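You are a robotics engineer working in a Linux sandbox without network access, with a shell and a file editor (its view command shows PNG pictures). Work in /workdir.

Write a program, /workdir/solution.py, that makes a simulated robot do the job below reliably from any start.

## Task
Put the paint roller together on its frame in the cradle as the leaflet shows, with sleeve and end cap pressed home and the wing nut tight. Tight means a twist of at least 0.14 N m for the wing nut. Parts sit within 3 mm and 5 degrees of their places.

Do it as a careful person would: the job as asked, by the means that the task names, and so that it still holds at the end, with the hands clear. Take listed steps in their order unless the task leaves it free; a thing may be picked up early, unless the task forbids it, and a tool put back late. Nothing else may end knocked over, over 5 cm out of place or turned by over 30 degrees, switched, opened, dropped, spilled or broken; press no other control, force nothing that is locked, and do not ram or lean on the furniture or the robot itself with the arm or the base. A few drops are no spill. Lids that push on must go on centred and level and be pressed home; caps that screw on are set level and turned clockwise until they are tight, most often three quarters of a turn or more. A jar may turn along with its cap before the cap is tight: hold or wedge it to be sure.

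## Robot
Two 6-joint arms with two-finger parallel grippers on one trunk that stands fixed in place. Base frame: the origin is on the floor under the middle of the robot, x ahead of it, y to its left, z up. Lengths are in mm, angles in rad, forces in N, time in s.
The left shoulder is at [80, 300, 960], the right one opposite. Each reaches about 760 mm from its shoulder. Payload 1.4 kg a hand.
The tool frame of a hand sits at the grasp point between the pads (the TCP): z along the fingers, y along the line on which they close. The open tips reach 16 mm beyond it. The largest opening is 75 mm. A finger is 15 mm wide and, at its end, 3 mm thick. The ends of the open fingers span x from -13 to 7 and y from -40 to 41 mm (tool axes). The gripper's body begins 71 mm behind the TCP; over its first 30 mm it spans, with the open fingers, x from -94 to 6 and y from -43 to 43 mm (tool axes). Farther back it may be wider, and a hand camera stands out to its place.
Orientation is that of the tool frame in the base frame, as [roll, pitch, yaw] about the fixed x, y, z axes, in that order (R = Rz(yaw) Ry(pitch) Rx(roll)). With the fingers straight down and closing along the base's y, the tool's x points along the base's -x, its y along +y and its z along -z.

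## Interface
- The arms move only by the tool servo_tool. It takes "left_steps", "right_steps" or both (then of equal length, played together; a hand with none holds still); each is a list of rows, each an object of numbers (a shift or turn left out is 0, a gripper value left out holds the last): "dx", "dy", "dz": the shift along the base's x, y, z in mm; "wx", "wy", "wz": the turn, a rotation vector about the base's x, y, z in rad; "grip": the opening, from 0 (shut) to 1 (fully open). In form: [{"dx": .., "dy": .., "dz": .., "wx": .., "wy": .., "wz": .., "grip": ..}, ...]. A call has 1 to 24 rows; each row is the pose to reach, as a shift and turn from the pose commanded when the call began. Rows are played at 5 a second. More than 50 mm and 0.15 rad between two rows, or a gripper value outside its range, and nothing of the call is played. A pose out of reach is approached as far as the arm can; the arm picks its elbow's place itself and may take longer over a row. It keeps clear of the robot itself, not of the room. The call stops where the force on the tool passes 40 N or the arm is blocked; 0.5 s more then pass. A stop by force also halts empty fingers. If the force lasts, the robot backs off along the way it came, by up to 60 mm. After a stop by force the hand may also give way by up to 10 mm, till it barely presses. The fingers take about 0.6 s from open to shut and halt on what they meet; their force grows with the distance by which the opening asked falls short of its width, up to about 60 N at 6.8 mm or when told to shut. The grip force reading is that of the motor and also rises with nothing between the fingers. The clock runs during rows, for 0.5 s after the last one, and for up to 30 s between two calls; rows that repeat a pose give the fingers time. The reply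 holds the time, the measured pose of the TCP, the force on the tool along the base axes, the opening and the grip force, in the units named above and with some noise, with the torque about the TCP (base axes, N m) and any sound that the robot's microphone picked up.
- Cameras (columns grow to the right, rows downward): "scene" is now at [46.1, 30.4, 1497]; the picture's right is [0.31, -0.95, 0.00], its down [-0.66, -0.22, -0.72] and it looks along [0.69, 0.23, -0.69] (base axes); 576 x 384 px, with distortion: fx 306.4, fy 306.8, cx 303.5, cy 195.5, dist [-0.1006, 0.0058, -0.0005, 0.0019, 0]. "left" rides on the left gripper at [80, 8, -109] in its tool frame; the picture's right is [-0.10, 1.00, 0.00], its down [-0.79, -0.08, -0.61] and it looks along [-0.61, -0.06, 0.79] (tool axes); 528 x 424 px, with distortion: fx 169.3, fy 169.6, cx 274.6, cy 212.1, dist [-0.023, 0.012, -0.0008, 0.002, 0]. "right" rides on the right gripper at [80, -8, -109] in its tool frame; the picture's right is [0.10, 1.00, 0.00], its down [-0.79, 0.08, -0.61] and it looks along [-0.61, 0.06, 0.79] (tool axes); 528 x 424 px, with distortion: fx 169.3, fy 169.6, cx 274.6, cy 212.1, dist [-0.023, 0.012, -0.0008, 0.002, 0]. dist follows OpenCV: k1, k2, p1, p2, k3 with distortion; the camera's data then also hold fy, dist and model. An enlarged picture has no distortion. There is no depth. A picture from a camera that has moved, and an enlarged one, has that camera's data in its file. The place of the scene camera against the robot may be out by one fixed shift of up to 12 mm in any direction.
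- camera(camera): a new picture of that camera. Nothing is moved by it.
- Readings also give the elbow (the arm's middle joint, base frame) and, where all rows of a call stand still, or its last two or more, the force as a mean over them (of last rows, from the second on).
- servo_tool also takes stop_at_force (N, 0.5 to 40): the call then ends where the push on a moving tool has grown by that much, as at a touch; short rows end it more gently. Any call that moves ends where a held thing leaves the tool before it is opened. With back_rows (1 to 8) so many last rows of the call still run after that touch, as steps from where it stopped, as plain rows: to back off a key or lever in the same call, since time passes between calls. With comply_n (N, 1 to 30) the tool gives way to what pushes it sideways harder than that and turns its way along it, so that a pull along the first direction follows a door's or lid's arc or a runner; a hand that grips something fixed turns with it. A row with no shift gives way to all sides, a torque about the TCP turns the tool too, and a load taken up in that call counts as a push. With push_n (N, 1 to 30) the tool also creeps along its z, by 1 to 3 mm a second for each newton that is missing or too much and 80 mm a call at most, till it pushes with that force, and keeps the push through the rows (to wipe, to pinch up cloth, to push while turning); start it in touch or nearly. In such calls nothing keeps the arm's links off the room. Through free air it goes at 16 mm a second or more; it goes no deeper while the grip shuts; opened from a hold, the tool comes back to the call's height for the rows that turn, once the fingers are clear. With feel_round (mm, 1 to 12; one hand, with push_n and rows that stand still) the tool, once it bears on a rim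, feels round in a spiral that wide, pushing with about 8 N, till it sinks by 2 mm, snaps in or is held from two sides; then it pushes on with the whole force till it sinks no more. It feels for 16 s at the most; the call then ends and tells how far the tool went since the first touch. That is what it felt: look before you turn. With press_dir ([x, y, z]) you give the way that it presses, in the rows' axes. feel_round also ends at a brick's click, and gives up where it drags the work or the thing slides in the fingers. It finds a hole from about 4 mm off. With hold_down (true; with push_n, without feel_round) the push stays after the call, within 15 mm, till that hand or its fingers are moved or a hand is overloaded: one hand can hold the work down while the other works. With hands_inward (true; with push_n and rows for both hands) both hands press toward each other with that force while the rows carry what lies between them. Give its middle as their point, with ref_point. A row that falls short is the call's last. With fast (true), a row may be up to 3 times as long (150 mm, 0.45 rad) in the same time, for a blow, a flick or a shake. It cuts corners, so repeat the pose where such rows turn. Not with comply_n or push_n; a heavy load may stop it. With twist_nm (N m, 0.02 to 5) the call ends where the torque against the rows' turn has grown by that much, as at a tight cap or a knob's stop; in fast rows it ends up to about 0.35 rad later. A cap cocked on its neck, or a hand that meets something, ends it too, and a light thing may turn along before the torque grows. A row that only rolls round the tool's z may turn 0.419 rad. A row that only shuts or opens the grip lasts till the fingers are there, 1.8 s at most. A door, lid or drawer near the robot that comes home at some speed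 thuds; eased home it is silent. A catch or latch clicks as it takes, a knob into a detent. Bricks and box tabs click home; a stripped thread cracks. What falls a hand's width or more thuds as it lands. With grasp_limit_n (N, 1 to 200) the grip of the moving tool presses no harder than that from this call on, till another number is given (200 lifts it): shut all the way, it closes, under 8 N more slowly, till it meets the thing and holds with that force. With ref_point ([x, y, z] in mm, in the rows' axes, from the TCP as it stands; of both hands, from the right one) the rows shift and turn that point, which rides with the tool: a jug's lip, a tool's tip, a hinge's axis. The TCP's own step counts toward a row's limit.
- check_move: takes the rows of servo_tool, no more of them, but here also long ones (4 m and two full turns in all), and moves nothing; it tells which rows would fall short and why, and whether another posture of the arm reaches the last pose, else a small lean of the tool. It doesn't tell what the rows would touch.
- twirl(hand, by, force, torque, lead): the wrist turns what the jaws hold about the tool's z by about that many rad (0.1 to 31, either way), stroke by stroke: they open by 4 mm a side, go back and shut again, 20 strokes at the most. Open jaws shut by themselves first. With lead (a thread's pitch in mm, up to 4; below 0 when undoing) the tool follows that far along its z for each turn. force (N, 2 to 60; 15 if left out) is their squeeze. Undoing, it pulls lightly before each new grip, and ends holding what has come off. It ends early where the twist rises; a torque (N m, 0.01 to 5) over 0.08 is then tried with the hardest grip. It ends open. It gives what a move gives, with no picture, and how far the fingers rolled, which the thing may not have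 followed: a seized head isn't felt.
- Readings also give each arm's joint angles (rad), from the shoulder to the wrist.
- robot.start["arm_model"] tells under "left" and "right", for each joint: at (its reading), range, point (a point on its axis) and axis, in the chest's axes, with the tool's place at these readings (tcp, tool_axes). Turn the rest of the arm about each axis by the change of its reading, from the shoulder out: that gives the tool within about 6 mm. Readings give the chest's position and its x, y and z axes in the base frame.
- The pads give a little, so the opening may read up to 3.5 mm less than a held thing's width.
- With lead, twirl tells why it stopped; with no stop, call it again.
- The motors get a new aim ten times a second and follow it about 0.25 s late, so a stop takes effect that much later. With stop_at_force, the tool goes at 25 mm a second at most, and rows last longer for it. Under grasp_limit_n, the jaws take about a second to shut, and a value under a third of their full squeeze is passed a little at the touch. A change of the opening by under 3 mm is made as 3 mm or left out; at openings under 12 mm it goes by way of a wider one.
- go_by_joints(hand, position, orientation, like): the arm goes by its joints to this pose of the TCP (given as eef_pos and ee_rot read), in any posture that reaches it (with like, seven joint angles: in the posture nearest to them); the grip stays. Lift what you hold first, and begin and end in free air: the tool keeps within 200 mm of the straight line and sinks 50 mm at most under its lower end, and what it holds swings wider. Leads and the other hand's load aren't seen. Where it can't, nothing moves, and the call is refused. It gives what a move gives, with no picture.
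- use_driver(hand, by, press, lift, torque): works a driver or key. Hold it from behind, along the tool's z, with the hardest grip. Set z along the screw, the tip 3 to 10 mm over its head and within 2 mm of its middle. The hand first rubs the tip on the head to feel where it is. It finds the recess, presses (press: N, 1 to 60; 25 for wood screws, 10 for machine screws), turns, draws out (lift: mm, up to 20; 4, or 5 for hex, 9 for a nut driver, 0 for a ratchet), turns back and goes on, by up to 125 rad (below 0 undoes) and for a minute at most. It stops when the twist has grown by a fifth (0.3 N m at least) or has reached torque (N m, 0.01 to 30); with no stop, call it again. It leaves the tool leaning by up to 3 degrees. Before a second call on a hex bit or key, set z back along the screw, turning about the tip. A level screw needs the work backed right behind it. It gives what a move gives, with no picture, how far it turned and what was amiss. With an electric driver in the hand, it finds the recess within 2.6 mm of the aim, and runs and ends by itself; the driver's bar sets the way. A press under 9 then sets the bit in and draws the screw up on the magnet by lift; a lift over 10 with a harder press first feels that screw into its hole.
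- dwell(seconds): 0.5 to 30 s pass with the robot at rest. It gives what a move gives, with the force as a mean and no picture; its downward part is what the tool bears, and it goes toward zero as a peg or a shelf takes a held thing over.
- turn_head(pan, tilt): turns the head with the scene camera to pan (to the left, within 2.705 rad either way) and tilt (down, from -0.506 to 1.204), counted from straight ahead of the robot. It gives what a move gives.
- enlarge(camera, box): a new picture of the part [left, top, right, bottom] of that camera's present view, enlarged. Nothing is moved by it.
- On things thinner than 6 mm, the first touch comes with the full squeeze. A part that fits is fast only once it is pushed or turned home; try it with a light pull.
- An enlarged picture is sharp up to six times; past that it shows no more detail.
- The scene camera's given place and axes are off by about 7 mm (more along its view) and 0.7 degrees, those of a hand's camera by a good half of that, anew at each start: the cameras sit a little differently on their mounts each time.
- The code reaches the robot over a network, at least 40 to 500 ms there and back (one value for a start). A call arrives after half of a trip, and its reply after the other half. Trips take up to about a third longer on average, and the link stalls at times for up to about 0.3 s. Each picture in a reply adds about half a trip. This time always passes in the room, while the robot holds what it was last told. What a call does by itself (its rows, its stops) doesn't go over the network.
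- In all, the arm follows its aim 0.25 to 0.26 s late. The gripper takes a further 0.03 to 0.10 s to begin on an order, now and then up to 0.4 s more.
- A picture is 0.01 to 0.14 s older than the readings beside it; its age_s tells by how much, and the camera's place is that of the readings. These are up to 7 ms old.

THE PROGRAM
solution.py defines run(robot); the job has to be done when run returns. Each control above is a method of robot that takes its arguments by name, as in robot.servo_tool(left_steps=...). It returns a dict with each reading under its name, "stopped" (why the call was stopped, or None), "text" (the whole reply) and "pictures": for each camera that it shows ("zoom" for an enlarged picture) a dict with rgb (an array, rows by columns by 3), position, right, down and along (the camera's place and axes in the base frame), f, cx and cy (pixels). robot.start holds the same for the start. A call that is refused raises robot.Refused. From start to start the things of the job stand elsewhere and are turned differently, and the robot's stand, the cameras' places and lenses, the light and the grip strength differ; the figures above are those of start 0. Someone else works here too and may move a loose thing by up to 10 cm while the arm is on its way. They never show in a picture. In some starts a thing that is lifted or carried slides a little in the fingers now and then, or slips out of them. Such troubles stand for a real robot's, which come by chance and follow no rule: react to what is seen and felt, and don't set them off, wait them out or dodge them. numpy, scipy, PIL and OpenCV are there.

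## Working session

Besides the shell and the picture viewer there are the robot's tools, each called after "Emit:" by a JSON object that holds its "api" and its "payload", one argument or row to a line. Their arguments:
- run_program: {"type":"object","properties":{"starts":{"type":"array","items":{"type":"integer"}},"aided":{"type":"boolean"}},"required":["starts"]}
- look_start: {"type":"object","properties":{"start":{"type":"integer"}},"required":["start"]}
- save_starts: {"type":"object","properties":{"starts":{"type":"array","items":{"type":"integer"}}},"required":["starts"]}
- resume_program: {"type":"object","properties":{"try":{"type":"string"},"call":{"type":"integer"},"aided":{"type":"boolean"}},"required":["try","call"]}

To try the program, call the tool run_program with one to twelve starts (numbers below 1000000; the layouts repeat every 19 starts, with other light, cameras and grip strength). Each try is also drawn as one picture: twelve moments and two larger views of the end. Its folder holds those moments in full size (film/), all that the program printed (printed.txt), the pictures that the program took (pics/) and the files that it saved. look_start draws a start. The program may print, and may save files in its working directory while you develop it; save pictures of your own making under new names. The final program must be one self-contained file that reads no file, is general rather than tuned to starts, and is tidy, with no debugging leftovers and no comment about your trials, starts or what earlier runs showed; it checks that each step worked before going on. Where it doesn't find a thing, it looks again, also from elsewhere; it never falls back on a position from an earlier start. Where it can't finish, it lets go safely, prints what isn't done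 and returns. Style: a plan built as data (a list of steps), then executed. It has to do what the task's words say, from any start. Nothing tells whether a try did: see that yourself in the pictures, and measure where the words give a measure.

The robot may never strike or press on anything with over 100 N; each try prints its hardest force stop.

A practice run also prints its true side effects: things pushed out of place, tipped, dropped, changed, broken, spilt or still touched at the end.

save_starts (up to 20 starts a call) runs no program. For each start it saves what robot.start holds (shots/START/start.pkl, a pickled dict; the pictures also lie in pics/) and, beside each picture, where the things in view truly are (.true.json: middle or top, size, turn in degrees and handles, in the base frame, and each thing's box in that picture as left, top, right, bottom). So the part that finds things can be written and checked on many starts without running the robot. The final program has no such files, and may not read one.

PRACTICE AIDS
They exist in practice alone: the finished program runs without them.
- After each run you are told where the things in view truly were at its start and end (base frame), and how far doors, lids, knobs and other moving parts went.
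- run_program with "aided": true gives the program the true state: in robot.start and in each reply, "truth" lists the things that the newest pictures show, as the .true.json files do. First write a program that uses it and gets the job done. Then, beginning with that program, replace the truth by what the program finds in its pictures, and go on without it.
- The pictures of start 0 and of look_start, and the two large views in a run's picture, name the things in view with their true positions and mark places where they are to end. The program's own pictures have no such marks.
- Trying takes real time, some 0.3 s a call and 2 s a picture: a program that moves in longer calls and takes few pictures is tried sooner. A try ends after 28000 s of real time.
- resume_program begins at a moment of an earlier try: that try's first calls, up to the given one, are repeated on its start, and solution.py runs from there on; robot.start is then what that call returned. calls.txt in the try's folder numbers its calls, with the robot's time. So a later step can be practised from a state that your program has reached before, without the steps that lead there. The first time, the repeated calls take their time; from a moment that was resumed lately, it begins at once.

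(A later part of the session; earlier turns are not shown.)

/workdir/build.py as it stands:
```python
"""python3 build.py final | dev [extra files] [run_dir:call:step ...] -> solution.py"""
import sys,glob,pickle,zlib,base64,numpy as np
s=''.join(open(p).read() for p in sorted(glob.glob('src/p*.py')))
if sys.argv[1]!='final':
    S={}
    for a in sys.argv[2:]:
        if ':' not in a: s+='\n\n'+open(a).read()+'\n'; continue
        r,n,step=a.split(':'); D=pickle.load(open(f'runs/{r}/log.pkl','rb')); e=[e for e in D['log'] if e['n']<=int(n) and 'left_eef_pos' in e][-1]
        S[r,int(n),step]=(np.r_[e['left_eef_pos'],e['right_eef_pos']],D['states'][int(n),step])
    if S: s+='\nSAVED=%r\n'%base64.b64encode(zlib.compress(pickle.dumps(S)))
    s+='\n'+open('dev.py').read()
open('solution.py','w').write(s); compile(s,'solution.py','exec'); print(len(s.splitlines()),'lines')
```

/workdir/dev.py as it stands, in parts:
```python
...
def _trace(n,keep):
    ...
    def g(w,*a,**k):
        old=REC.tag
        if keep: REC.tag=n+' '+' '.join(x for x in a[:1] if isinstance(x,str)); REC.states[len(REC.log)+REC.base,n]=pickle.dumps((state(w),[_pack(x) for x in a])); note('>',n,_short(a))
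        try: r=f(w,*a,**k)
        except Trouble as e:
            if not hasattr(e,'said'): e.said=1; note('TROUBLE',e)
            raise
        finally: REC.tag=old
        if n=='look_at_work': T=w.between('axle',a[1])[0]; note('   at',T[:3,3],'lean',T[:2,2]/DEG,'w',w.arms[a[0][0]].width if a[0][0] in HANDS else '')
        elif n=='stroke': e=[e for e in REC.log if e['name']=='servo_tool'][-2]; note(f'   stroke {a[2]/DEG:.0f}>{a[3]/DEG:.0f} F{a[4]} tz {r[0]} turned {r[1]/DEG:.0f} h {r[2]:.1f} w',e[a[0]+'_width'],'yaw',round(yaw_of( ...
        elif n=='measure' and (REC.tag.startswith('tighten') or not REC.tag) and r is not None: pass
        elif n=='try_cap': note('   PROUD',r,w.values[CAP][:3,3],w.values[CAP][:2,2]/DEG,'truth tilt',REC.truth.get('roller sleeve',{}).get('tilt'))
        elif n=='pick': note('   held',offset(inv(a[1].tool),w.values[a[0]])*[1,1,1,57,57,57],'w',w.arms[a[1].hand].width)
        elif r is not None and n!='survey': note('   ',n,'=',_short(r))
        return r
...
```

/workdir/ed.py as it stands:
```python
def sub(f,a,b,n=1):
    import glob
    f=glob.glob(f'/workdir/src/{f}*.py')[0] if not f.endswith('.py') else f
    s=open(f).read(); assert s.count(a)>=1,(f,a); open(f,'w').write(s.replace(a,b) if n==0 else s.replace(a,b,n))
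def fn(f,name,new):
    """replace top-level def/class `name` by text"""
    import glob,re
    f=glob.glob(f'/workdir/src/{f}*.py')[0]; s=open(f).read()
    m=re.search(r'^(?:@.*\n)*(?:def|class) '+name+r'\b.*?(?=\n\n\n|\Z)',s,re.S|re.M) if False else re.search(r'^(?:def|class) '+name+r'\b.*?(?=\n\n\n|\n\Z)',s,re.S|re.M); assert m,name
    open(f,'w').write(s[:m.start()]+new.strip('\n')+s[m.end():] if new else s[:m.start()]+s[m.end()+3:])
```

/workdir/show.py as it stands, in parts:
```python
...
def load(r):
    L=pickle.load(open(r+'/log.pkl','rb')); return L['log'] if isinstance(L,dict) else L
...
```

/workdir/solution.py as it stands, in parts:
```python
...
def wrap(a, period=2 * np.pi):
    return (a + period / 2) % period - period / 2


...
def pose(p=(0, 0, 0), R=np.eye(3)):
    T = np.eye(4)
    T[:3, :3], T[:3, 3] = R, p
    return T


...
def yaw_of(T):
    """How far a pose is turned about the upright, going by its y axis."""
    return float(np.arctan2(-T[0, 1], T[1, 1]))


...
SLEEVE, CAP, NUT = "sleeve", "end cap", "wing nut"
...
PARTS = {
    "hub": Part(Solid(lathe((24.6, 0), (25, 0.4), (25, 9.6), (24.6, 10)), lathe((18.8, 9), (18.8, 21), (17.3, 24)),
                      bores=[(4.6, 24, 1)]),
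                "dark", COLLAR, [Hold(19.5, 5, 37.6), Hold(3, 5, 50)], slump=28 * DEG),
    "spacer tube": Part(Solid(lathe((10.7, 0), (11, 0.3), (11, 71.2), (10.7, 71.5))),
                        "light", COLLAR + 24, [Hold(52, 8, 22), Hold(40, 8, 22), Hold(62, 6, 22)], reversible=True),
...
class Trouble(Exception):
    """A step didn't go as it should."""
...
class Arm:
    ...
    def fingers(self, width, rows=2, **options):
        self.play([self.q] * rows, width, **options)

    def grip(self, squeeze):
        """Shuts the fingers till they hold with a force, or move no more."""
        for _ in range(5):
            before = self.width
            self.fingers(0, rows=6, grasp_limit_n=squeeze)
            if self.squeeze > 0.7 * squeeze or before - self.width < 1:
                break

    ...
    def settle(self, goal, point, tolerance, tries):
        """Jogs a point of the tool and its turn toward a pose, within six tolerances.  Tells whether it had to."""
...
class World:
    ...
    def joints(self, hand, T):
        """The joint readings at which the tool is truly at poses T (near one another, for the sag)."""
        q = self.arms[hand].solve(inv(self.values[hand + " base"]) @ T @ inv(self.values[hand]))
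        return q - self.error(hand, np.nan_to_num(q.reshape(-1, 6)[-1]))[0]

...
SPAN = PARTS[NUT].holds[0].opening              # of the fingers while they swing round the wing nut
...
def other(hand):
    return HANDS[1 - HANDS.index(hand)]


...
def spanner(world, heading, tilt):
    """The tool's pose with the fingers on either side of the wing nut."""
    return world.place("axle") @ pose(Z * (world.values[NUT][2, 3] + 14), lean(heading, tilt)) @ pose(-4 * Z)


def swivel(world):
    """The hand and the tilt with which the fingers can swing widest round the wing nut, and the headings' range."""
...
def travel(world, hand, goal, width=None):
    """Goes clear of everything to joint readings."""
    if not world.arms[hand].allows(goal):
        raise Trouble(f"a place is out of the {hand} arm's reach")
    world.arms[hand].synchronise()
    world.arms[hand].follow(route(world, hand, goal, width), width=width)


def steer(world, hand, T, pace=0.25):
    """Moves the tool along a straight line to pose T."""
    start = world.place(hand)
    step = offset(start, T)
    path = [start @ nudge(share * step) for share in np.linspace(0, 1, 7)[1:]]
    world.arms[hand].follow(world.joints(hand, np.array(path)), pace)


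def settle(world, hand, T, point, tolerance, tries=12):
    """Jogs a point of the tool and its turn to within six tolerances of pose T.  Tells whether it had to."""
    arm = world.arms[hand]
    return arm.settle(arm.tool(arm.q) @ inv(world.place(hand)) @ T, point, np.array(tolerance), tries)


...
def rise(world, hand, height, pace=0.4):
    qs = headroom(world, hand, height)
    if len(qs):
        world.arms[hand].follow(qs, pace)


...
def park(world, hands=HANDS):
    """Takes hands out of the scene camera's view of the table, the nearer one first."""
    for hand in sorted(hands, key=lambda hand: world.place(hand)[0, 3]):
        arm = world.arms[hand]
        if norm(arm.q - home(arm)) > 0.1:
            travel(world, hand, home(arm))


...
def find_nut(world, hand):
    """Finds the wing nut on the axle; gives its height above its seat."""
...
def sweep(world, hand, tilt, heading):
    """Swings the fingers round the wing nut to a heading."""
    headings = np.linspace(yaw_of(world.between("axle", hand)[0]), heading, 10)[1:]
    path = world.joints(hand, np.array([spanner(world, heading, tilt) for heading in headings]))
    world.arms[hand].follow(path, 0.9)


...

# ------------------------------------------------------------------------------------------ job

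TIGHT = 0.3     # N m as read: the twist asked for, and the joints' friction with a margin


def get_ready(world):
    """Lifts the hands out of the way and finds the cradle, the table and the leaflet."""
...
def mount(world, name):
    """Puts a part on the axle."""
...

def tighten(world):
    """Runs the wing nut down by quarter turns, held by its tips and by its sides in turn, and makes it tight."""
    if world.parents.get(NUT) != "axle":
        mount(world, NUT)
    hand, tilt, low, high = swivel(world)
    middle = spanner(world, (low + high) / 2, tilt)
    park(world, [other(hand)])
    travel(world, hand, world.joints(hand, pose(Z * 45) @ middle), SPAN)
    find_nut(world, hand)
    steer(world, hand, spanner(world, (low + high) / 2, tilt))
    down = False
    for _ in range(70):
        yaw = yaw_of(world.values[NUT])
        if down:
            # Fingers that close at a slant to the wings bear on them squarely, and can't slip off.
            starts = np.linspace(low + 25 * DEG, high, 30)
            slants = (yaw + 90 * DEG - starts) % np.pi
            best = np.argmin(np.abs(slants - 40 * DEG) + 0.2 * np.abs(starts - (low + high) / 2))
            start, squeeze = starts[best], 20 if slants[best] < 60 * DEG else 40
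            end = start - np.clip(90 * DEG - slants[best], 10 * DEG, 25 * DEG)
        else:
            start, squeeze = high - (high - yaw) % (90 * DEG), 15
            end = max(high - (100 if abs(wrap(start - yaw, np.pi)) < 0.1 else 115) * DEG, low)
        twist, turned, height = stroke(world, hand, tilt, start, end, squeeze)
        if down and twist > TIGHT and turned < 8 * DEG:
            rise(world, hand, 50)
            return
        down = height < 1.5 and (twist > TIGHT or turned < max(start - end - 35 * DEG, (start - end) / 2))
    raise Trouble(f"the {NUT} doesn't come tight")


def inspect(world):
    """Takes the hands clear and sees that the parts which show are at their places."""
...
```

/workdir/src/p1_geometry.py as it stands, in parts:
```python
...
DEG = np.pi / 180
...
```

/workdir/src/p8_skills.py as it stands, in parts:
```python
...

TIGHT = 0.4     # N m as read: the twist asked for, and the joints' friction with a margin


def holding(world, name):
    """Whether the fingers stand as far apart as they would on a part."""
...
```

Emit:
{"api": "resume_program", "payload": {
  "try": "044_start34",
  "call": 647,
  "aided": true
}}

```text
start 34: the program ran to its end; ended at 1388 s after 228 calls; force stops 0; side effects: none; picture: runs/045_start34/film.png
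truly, at the start (base frame, mm): roller hub middle [504.0, 219.0, 752.0], turned -134.0 degrees; spacer tube middle [500.0, -2.0, 776.0], turned 77.0 degrees; brass bush middle [491.0, -214.0, 744.0], turned -156.0 degrees; roller sleeve middle [505.0, 100.0, 768.0], turned 154.0 degrees; roller end cap middle [484.0, -127.0, 753.0], turned 61.0 degrees; wing nut middle [515.0, -57.0, 749.0], turned -169.0 degrees; roller frame middle [610.0, -157.0, 846.0], turned -90.0 degrees
truly, at the end (base frame, mm): roller hub middle [610.0, -54.0, 805.0], turned -161.0 degrees; spacer tube middle [610.0, -55.0, 853.0], turned 68.0 degrees; brass bush middle [610.0, -55.0, 921.0], turned -144.0 degrees; roller sleeve middle [610.0, -54.0, 853.0], turned -120.0 degrees; roller end cap middle [610.0, -55.0, 903.0], turned 80.0 degrees; wing nut middle [610.0, -55.0, 936.0], turned 109.0 degrees; roller frame middle [610.0, -157.0, 846.0], turned -90.0 degrees
calls 228 pics 32 clock 1386.1 real 696
```

```bash
cd /workdir; cat runs/045_start34/notes.txt | cut -c1-150; cat t13.out
```

```text
[647 t0] > tighten ()
[647 t0]     swivel = (left,1.57,-1.66,0.52)
[656 t963]    stroke 20>-70 FFalse tz 0.07 turned 88 h 6.2 w 39.00 yaw 111
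[662 t977]    stroke 21>-85 FFalse tz 0.03 turned 105 h 5.0 w 16.80 yaw 6
[667 t989]    stroke 6>-70 FFalse tz 0.04 turned 75 h 5.4 w 39.00 yaw 112
[673 t1004]    stroke 22>-85 FFalse tz 0.04 turned 105 h 3.9 w 16.80 yaw 7
[679 t1018]    stroke 7>-70 FFalse tz 0.04 turned 75 h 4.5 w 39.00 yaw 112
[685 t1032]    stroke 22>-85 FFalse tz 0.07 turned 107 h 3.3 w 16.40 yaw 5
[690 t1044]    stroke 5>-70 FFalse tz 0.08 turned 72 h 3.9 w 39.00 yaw 113
[696 t1059]    stroke 23>-85 FFalse tz 0.04 turned 106 h 2.9 w 16.80 yaw 7
[701 t1071]    stroke 7>-70 FFalse tz 0.03 turned 74 h 3.3 w 39.00 yaw 112
[707 t1085]    stroke 22>-85 FFalse tz 0.09 turned 106 h 2.3 w 16.80 yaw 6
[712 t1097]    stroke 6>-70 FFalse tz 0.07 turned 73 h 2.6 w 39.00 yaw 113
[718 t1111]    stroke 23>-85 FFalse tz 0.05 turned 107 h 1.7 w 16.80 yaw 6
[723 t1124]    stroke 6>-70 FFalse tz 0.05 turned 74 h 2.2 w 39.00 yaw 112
[729 t1139]    stroke 22>-85 FFalse tz 0.05 turned 105 h 1.1 w 16.80 yaw 7
[734 t1150]    stroke 7>-70 FFalse tz 0.03 turned 75 h 1.1 w 39.00 yaw 112
[740 t1165]    stroke 22>-85 FFalse tz 0.09 turned 104 h 0.6 w 16.80 yaw 7
[751 t1184]    stroke 7>-70 FTrue tz 0.05 turned 76 h 0.7 w 38.60 yaw 111
[764 t1205]    stroke 21>-85 FTrue tz 0.02 turned 106 h -0.2 w 16.40 yaw 5
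[775 t1223]    stroke 5>-70 FTrue tz 0.04 turned 72 h 0.0 w 38.60 yaw 113
[789 t1246]    stroke 23>-85 FTrue tz 0.06 turned 108 h -0.6 w 16.40 yaw 5
[800 t1264]    stroke 5>-70 FTrue tz 0.09 turned 73 h -0.5 w 38.60 yaw 112
[813 t1285]    stroke 22>-85 FTrue tz 0.08 turned 107 h -1.3 w 16.40 yaw 5
[824 t1303]    stroke 5>-70 FTrue tz 0.04 turned 73 h -1.4 w 38.60 yaw 112
[837 t1325]    stroke 22>-85 FTrue tz 0.29 turned 93 h -1.5 w 16.80 yaw 19
[849 t1346]    stroke 19>-70 FTrue tz 0.29 turned -8 h -1.7 w 15.60 yaw 28
[854 t1355]    stroke 28>-70 FTrue tz 0.55 turned 9 h -0.2 w 38.60 yaw 19
[868 t1376]    stroke 19>-95 FTrue tz 0.74 turned 2 h -0.9 w 16.40 yaw 17
[869 t1379] > inspect ()
[872 t1386]     measure = -0.45
[873 t1386]     measure = 0.79
[875 t1386]     measure = -0.89
0 [660.  93.]: hub l0 b52 m0.37 +0.20 drop0 1s | spac l0 b56 m0.55 +0.20 drop0 3s | slee l0 b136 m0.52 STAGE 180 3s | end  l0 b52 m0.48 +0.19 drop3 1s | bush l0 b48 m0.38 +0.04 drop3 9s | wing l4 b136 m0.10 STAGE 90 10s | 
1 [610.  93.]: hub l0 b48 m0.55 +0.20 drop0 1s | spac l0 b48 m0.55 +0.20 drop0 2s | slee l0 b88 m0.54 +0.20 drop0 2s | end  l0 b48 m0.50 +0.19 drop3 1s | bush l0 b44 m0.39 +0.19 drop3 1s | wing r0 b88 m0.40 +0.20 drop0 1s | 
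2 [560.  -7.]: hub r0 b48 m0.55 +0.20 drop0 2s | spac l0 b48 m0.53 +0.20 drop0 2s | slee l0 b88 m0.51 +0.20 drop0 2s | end  r0 b44 m0.55 +0.19 drop3 1s | bush r0 b40 m0.38 +0.20 drop0 0s | wing r0 b88 m0.40 +0.20 drop0 1s | 
3 [610.  93.]: hub l0 b48 m0.52 +0.20 drop0 1s | spac l0 b48 m0.55 +0.20 drop0 3s | slee l0 b-40 m0.52 STAGE 0 3s | end  l0 b44 m0.55 +0.19 drop3 1s | bush l0 b44 m0.38 +0.19 drop3 1s | wing l0 b-92 m0.42 STAGE 90 2s | 
4 [560. 143.]: hub l0 b48 m0.54 +0.19 drop0 1s | spac l0 b36 m0.55 +0.19 drop0 3s | slee l0 b84 m0.51 +0.19 drop0 3s | end  l0 b32 m0.55 +0.19 drop0 1s | bush l0 b28 m0.39 +0.19 drop0 1s | wing r0 b88 m0.38 +0.20 drop0 1s | 
5 [610. -57.]: hub l0 b8 m0.55 STAGE 0 1s | spac r0 b48 m0.55 +0.20 drop0 2s | slee l4 b60 m-0.08 STAGE 0 22s | end  r0 b48 m0.55 +0.18 drop3 1s | bush r0 b44 m0.38 +0.18 drop3 1s | wing r1 b100 m0.37 +0.10 drop0 0s | 
6 [560.  43.]: hub l0 b48 m0.51 +0.19 drop0 1s | spac r0 b52 m0.55 +0.20 drop0 3s | slee l0 b88 m0.53 +0.19 drop0 2s | end  r0 b48 m0.55 +0.19 drop3 1s | bush l0 b36 m0.39 +0.19 drop0 1s | wing l0 b-92 m0.41 STAGE 90 2s | 
7 [610.  43.]: hub l0 b48 m0.36 +0.20 drop0 0s | spac l0 b52 m0.55 +0.20 drop0 1s | slee l0 b88 m0.50 +0.20 drop0 2s | end  l0 b48 m0.55 +0.19 drop3 1s | bush l0 b48 m0.38 +0.19 drop3 1s | wing r0 b104 m0.29 +0.17 drop0 1s | 
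8 [560.  -7.]: hub r0 b48 m0.55 +0.20 drop0 1s | spac r0 b44 m0.55 +0.20 drop0 6s | slee l0 b88 m0.49 +0.20 drop0 3s | end  l0 b48 m0.54 +0.18 drop3 1s | bush r0 b40 m0.39 +0.20 drop0 1s | wing r0 b88 m0.37 +0.20 drop0 1s | 
9 [610. 143.]: hub l0 b48 m0.49 +0.17 drop7 1s | spac l0 b44 m0.55 +0.20 drop0 3s | slee l0 b88 m0.51 +0.20 drop0 3s | end  l0 b40 m0.55 +0.20 drop0 1s | bush l0 b40 m0.39 +0.20 drop0 1s | wing r0 b-68 m0.36 STAGE 90 4s | 
10 [610. 143.]: hub l0 b48 m0.55 +0.20 drop0 1s | spac l0 b44 m0.55 +0.20 drop0 4s | slee l0 b64 m0.25 +0.20 drop0 2s | end  l0 b40 m0.55 +0.20 drop0 1s | bush l0 b40 m0.39 +0.20 drop0 1s | wing l0 b-92 m0.40 STAGE 90 2s | 
11 [610.  93.]: hub l0 b48 m0.55 +0.20 drop0 1s | spac l0 b48 m0.55 +0.20 drop0 1s | slee l0 b88 m0.50 +0.20 drop0 3s | end  l0 b44 m0.55 +0.19 drop3 1s | bush l0 b44 m0.39 +0.19 drop3 1s | wing r0 b64 m0.21 +0.20 drop0 1s | 
12 [510.  93.]: hub l0 b48 m0.52 +0.20 drop0 1s | spac l0 b28 m0.55 +0.20 drop0 6s | slee l0 b80 m0.51 +0.20 drop0 3s | end  l0 b28 m0.55 +0.20 drop0 2s | bush FAIL | wing l0 b104 m0.37 STAGE 90 1s | 
13 [510. -57.]: hub l0 b48 m0.55 +0.20 drop0 1s | spac l0 b44 m0.55 +0.20 drop0 2s | slee l0 b88 m0.54 +0.20 drop0 1s | end  l0 b40 m0.55 +0.20 drop0 1s | bush r0 b32 m0.39 +0.20 drop0 2s | wing r4 b116 m0.10 STAGE 90 7s | 
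14 [560.  43.]: hub l0 b48 m0.55 +0.19 drop0 1s | spac r2 b44 m0.24 STAGE 0 3s | slee l0 b-52 m0.52 STAGE 0 4s | end  l0 b40 m0.55 +0.19 drop0 1s | bush r0 b48 m0.38 +0.19 drop3 1s | wing r2 b128 m0.22 STAGE 90 2s | 
15 [610. -57.]: hub r0 b52 m0.27 +0.20 drop0 1s | spac r0 b48 m0.55 +0.20 drop0 4s | slee l0 b88 m0.51 +0.20 drop0 3s | end  r0 b48 m0.55 +0.18 drop3 1s | bush r0 b44 m0.38 +0.18 drop3 1s | wing l0 b-52 m0.33 STAGE 90 3s | 
16 [560.  -7.]: hub l0 b48 m0.55 +0.20 drop0 1s | spac r0 b44 m0.55 +0.20 drop0 7s | slee l0 b140 m0.50 STAGE 180 4s | end  r0 b44 m0.55 +0.19 drop3 1s | bush r0 b40 m0.38 +0.20 drop0 1s | wing r0 b-80 m0.30 STAGE 90 11s | 
17 [560.  -7.]: hub r0 b48 m0.55 +0.20 drop0 2s | spac l0 b48 m0.55 +0.20 drop0 6s | slee l0 b88 m0.54 +0.20 drop0 2s | end  r0 b44 m0.55 +0.19 drop3 1s | bush r0 b40 m0.39 +0.20 drop0 1s | wing r0 b128 m0.35 STAGE 90 2s | 
18 [560.  -7.]: hub r0 b48 m0.55 +0.20 drop0 1s | spac l0 b48 m0.55 +0.20 drop0 1s | slee l0 b88 m0.51 +0.20 drop0 3s | end  r0 b44 m0.55 +0.19 drop3 1s | bush r0 b40 m0.39 +0.20 drop0 1s | wing r0 b-100 m0.34 STAGE 90 6s | 
```

```bash
cd /workdir && cat > t37.py <<'EOF'
from lib import *
D=pickle.load(open(f'runs/{sys.argv[1]}/log.pkl','rb')); a,b=int(sys.argv[2]),int(sys.argv[3]); h=sys.argv[4]
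for e in D['log']:
    if a<=e['n']<=b and h+'_eef_pos' in e:
        R=Rotation.from_euler('xyz',e[h+'_ee_rot']).as_matrix(); t=[x for x in e.get('truth',[]) or [] if x['name']=='wing nut']
        print(e['n'],e['name'][:6],len(e['args'].get(h+'_steps',[])),np.array(e[h+'_eef_pos']),'yaw %.1f'%(np.arctan2(-R[0,1],R[1,1])/DEG),'F',np.array(e[h+'_force']),'T',np.array(e[h+'_ft_torque']),'w',e[h+'_width'],e[h+'_finger_force'],t and t[0].get('yaw'))
    elif a<=e['n']<=b: t=[x for x in e.get('truth',[]) or [] if x['name']=='wing nut']; print(e['n'],e['name'],t and t[0].get('yaw'))
EOF
python3 t37.py 045_start34 825 869 left
```

```text
825 servo_ 17 [594.5 -56.2 951.6] yaw 21.5 F [-3.1  4.6  0.2] T [ 0.   -0.05 -0.02] w 62.4 0.0 -159.0
826 servo_ 6 [595.4 -58.3 952.7] yaw 21.1 F [ 1.8 -2.2  0.9] T [ 0.05  0.03 -0.05] w 16.4 37.8 -159.0
827 servo_ 4 [594.6 -55.8 955.9] yaw 10.2 F [ 3.7 -3.8 -0.1] T [-0.02  0.12  0.09] w 16.4 37.8 -170.0
828 servo_ 5 [594.  -55.  958.3] yaw -2.2 F [ 2.7 -3.   0.1] T [0.   0.14 0.05] w 16.4 37.8 178.0
829 servo_ 4 [595.2 -54.5 960.1] yaw -14.1 F [ 2.4 -2.2 -1.4] T [0.01 0.13 0.05] w 16.4 37.7 166.0
830 servo_ 4 [595.8 -53.5 961.2] yaw -25.6 F [ 1.8 -1.9 -1.2] T [0.04 0.08 0.05] w 16.4 37.3 155.0
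831 servo_ 5 [593.7 -52.2 960.7] yaw -37.8 F [ 1.7 -1.1 -1.2] T [-0.07 -0.05  0.07] w 16.4 37.8 143.0
832 servo_ 4 [592.6 -51.3 958.4] yaw -49.4 F [-3.5  0.6  1. ] T [-0.02 -0.09  0.16] w 16.4 37.8 131.0
833 servo_ 4 [595.3 -50.4 956.3] yaw -60.4 F [-2.   0.1 -0.2] T [ 0.02 -0.12  0.25] w 16.4 37.6 121.0
834 servo_ 5 [596.5 -49.7 954.1] yaw -72.3 F [-3.9  1.3 -0.3] T [-0.02 -0.1   0.31] w 16.4 38.3 112.0
835 servo_ 5 [596.8 -50.3 951.6] yaw -84.1 F [-4.8  1.1  0.9] T [-0.04 -0.03  0.29] w 16.8 39.0 110.0
836 servo_ 2 [594.5 -52.  952.4] yaw -85.0 F [0.2 0.4 0.7] T [-0.01 -0.04 -0.04] w 61.6 0.1 110.0
837 enlarge 110.0
838 servo_ 19 [594.5 -55.4 951.4] yaw 19.1 F [-2.9  4.7  0.9] T [-0.01  0.   -0.04] w 61.6 0.1 110.0
839 servo_ 6 [595.4 -56.5 952.9] yaw 18.6 F [ 1.3 -2.2  1.5] T [0.12 0.03 0.08] w 38.6 37.4 110.0
840 servo_ 4 [597.4 -55.3 956.4] yaw 8.2 F [ 4.6 -3.9 -0.8] T [0.02 0.04 0.28] w 37.8 34.3 110.0
841 servo_ 4 [598.6 -56.3 958.9] yaw -4.3 F [ 8.1 -5.6 -1.8] T [-0.04 -0.02  0.16] w 35.9 35.4 110.0
842 servo_ 4 [599.9 -58.6 961.4] yaw -16.9 F [16.2 -8.8 -2.9] T [-0.05 -0.11  0.05] w 31.6 37.7 110.0
843 servo_ 4 [595.7 -55.7 961.8] yaw -27.0 F [ 5.8 -4.3  0.5] T [-0.07 -0.03  0.  ] w 16.4 38.9 135.0
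844 servo_ 4 [595.9 -53.6 961.6] yaw -36.2 F [ 8.7 -6.2 -0.4] T [-0.08 -0.04  0.22] w 16.4 38.5 126.0
845 servo_ 4 [595.8 -51.  958.8] yaw -47.4 F [-1.4 -0.5 -0.6] T [ 0.04 -0.07  0.11] w 16.0 37.3 125.0
846 servo_ 4 [595.8 -51.1 957.8] yaw -58.1 F [-2.1 -1.   0.8] T [-0.05 -0.13  0.21] w 15.6 35.7 123.0
847 servo_ 4 [597.  -51.5 955.7] yaw -68.6 F [-3.  -1.2  1.1] T [-0.02 -0.12  0.29] w 15.6 35.8 118.0
848 servo_ 2 [595.5 -52.7 956.2] yaw -69.4 F [-0.7 -0.4 -0.4] T [-0.02  0.02  0.  ] w 62.4 0.0 118.0
849 enlarge 118.0
850 servo_ 18 [593.7 -58.1 948.6] yaw 27.4 F [-4.1  5.   1.2] T [-0.02 -0.04  0.  ] w 62.4 0.1 118.0
851 servo_ 6 [594.2 -59.9 950.7] yaw 27.1 F [ 2.8 -2.9  0.6] T [0.13 0.08 0.03] w 38.6 36.2 118.0
852 servo_ 4 [594.3 -56.4 954.1] yaw 16.7 F [ 4.8 -4.5 -2.2] T [-0.06  0.05  0.55] w 38.6 36.6 109.0
853 servo_ 2 [593.6 -57.3 952.1] yaw 16.6 F [ 0.8 -0.8  0.3] T [ 0.01 -0.02 -0.02] w 61.6 0.1 109.0
854 enlarge 109.0
855 servo_ 3 [593.1 -54.5 952.1] yaw 19.0 F [-3.   2.7  0.4] T [-0.01 -0.01 -0.01] w 61.6 0.1 109.0
856 servo_ 6 [594.2 -55.9 953.6] yaw 18.4 F [ 1.5 -1.6  0.6] T [0.12 0.03 0.08] w 38.6 38.3 109.0
857 servo_ 4 [597.1 -54.3 956.9] yaw 8.5 F [ 3.8 -4.2 -0.8] T [0.07 0.04 0.27] w 38.2 35.0 109.0
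858 servo_ 5 [598.4 -56.5 959.5] yaw -4.6 F [ 5.8 -4.3 -1.7] T [-0.03 -0.02  0.07] w 35.9 35.0 110.0
859 servo_ 4 [599.9 -58.8 961.7] yaw -16.9 F [15.2 -8.5 -3.7] T [ 0.01 -0.13  0.02] w 31.6 36.1 110.0
860 servo_ 4 [596.1 -55.1 962.5] yaw -27.1 F [ 5.6 -2.9  0.9] T [-0.06 -0.02 -0.06] w 16.4 38.4 134.0
861 servo_ 4 [596.  -54.1 962. ] yaw -37.0 F [ 6.1 -4.4  0.4] T [-0.13 -0.12  0.19] w 16.4 38.1 124.0
862 servo_ 4 [595.6 -53.9 959.4] yaw -47.9 F [ 0.3 -2.7  0. ] T [-0.06 -0.09  0.14] w 16.0 37.2 121.0
863 servo_ 5 [595.7 -54.2 957.7] yaw -59.9 F [-2.  -1.8  1.5] T [-0.02 -0.04  0.2 ] w 15.6 34.9 120.0
864 servo_ 4 [596.9 -53.9 955.8] yaw -70.5 F [-2.4 -0.8 -0.1] T [-0.06 -0.15  0.25] w 15.6 35.2 118.0
865 servo_ 5 [598.  -54.9 953.5] yaw -81.8 F [-5.4 -1.   1.2] T [-0.11 -0.09  0.25] w 16.0 35.9 117.0
866 servo_ 5 [599.6 -55.1 950.7] yaw -93.1 F [-6.5 -0.3  1.1] T [-0.23 -0.02  0.74] w 16.4 37.6 109.0
867 servo_ 2 [597.9 -55.3 951.2] yaw -93.6 F [-3.9  1.9  0.5] T [-0.01 -0.04 -0.05] w 62.0 0.0 109.0
868 enlarge 109.0
869 servo_ 6 [597.4 -55.  996.6] yaw -93.6 F [-1.3  1.2 -1.8] T [ 0.   -0.02  0.02] w 62.0 0.0 109.0
```

```bash
cd /workdir && cat > e3.py <<'EOF'
from ed import *
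fn('p8','stroke','''
def stroke(world, hand, tilt, start, end, squeeze, limit=None):
    """Grips the wing nut at a heading, turns the hand toward another and lets go.

    With a limit to the twist, it goes by short steps and ends there.  Gives the twist at the end,
    how far the hand and the nut have turned, and the nut's height above its seat.
    """
    arm, before = world.arms[hand], yaw_of(world.values[NUT])
    sweep(world, hand, tilt, start)
    settle(world, hand, spanner(world, start, tilt), 4 * Z, [4, 3, 4, 0.1, 0.1, 0.15], tries=4)
    arm.grip(squeeze)
    if not 2 < arm.width < PARTS[NUT].width + 5:
        raise Trouble(f"the fingers missed the {NUT}")
    with contextlib.suppress(Stopped):
        for heading in np.linspace(start, end, 2 + int((start - end) / (11 * DEG)))[1:] if limit else [end]:
            sweep(world, hand, tilt, heading)
            if limit and arm.twist > limit:
                break
    twist, swept = arm.twist, start - heading
    arm.fingers(SPAN)
    height = find_nut(world, hand)
    return twist, swept, swept / 2 + wrap(before - yaw_of(world.values[NUT]) - swept / 2, np.pi), height
''')
sub('p8','''TIGHT = 0.4     # N m as read: the twist asked for, and the joints' friction with a margin


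''','')
sub('p9','''------ job

''','''------ job

SNUG, TIGHT = 0.22, 0.4     # N m as read: more than the joints' friction, and more by over the twist asked for


''')
fn('p9','tighten','''
def tighten(world):
    """Runs the wing nut down by quarter turns, held by its tips and by its sides in turn, and makes it tight."""
    if world.parents.get(NUT) != "axle":
        mount(world, NUT)
    hand, tilt, low, high = swivel(world)
    middle = (low + high) / 2
    park(world, [other(hand)])
    travel(world, hand, world.joints(hand, pose(Z * 45) @ spanner(world, middle, tilt)), SPAN)
    height, down = find_nut(world, hand), False
    steer(world, hand, spanner(world, middle, tilt))
    for _ in range(60):
        yaw = yaw_of(world.values[NUT])
        if down:
            # Fingers that close at a slant to the wings bear on them squarely, and can't slip off.
            starts = np.linspace(low + 25 * DEG, high, 30)
            slants = (yaw + 90 * DEG - starts) % np.pi
            best = np.argmin(np.abs(slants - 35 * DEG) + 0.2 * np.abs(starts - middle))
            start, slant = starts[best], slants[best]
            end = max(start - np.clip(90 * DEG - slant, 10 * DEG, 40 * DEG), low - 10 * DEG)
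            squeeze, limit = 25 if 25 * DEG < slant < 60 * DEG else 40, TIGHT
        else:
            start = high - (high - yaw) % (90 * DEG)
            end = max(high - (100 if abs(wrap(start - yaw, np.pi)) < 0.1 else 115) * DEG, low)
            squeeze, limit = (40, SNUG) if height < 0.8 else (15, None)
        twist, swept, turned, height = stroke(world, hand, tilt, start, end, squeeze, limit)
        if down and twist > TIGHT and turned < 12 * DEG:
            rise(world, hand, 50)
            return
        down = height < 2 and (twist > SNUG or turned < max(swept - 35 * DEG, swept / 2))
    raise Trouble(f"the {NUT} doesn't come tight")
''')
sub('dev.py',"F{a[4]} tz {r[0]} turned {r[1]/DEG:.0f} h {r[2]:.1f} w',e[a[0]+'_width'],'yaw',round(yaw_of(w.values[NUT])/DEG%180))","F{a[4]} tz {r[0]} swept {r[1]/DEG:.0f} turned {r[2]/DEG:.0f} h {r[3]:.1f} w',e[a[0]+'_width'],'yaw',round(yaw_of(w.values[NUT])/DEG%180),'true',REC.truth.get('wing nut',{}).get('yaw'))")
EOF
python3 e3.py && python3 build.py dev && python3 -m pyflakes solution.py 2>/dev/null | head; python3 t18.py 12 bush; python3 t18.py 12 bush early
```

```text
2220 lines
l0 -32: c -1.9/-2 l0.05 q[ -12.   79.   26.   68.   31. -106.] -2:fing-slee 1:fing-crad 1:fing-hub | -2:fing-slee 2:palm0-slee 8:fing-end 
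l1 -132: c -1.9/-2 l0.09 q[-15.  75.  29.  58.  45.  66.] -2:fing-slee 1:fing-hub 2:fing-crad | -2:fing-slee 2:palm0-slee 7:fing-end 
l0 48: c -1.9/-2 l0.08 q[-15.  74.  29.  59.  45.  66.] -2:fing-slee 1:fing-hub 2:palm0-slee | -2:fing-slee 2:palm0-slee 7:fing-end 
l1 48: c -1.9/-2 l0.09 q[-15.  75.  29.  58.  45.  66.] -2:fing-slee 1:fing-hub 2:fing-crad | -2:fing-slee 2:palm0-slee 7:fing-end 
l0 -36: c -1.9/-2 l0.12 q[ -11.   79.   28.   65.   35. -105.] -2:fing-slee -1:fing-crad 1:fing-hub | -2:fing-slee 2:palm0-slee 8:fing-end 
l0 24: c 5.9/8 l-0.01 q[-26.  72.  28.  57.  -7. -16.] 8:fing-tabl 10:palm2-axle 13:palm0-crad | 10:palm2-axle 23:fing-crad 24:palm0-axle
l0 28: c 3.6/5 l0.11 q[-22.  70.  33.  54.  16.  33.] 4:fing-crad 8:fing-tabl 8:palm0-axle | 8:palm0-axle 21:fing-axle 23:fing-crad
l0 40: c 1.7/14 l0.24 q[-18.  69.  38.  51.  34.  54.] 2:fing-crad 8:fing-axle 8:fing-tabl | 14:fing-axle 18:palm0-axle 24:fing-crad
l0 -28: c 3.9/22 l-0.04 q[ -13.   79.   22.   71.   27. -106.] 4:fing-crad 8:fing-tabl 11:palm0-hub | 22:fing-axle 24:fing-crad 26:palm0-axle
l1 24: c 2.3/8 l0.01 q[-26.  72.  28.  56.  -7. -16.] 3:fing-tabl 9:L3-axle 10:palm2-axle | 10:palm2-axle 23:fing-crad 23:palm0-crad
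```

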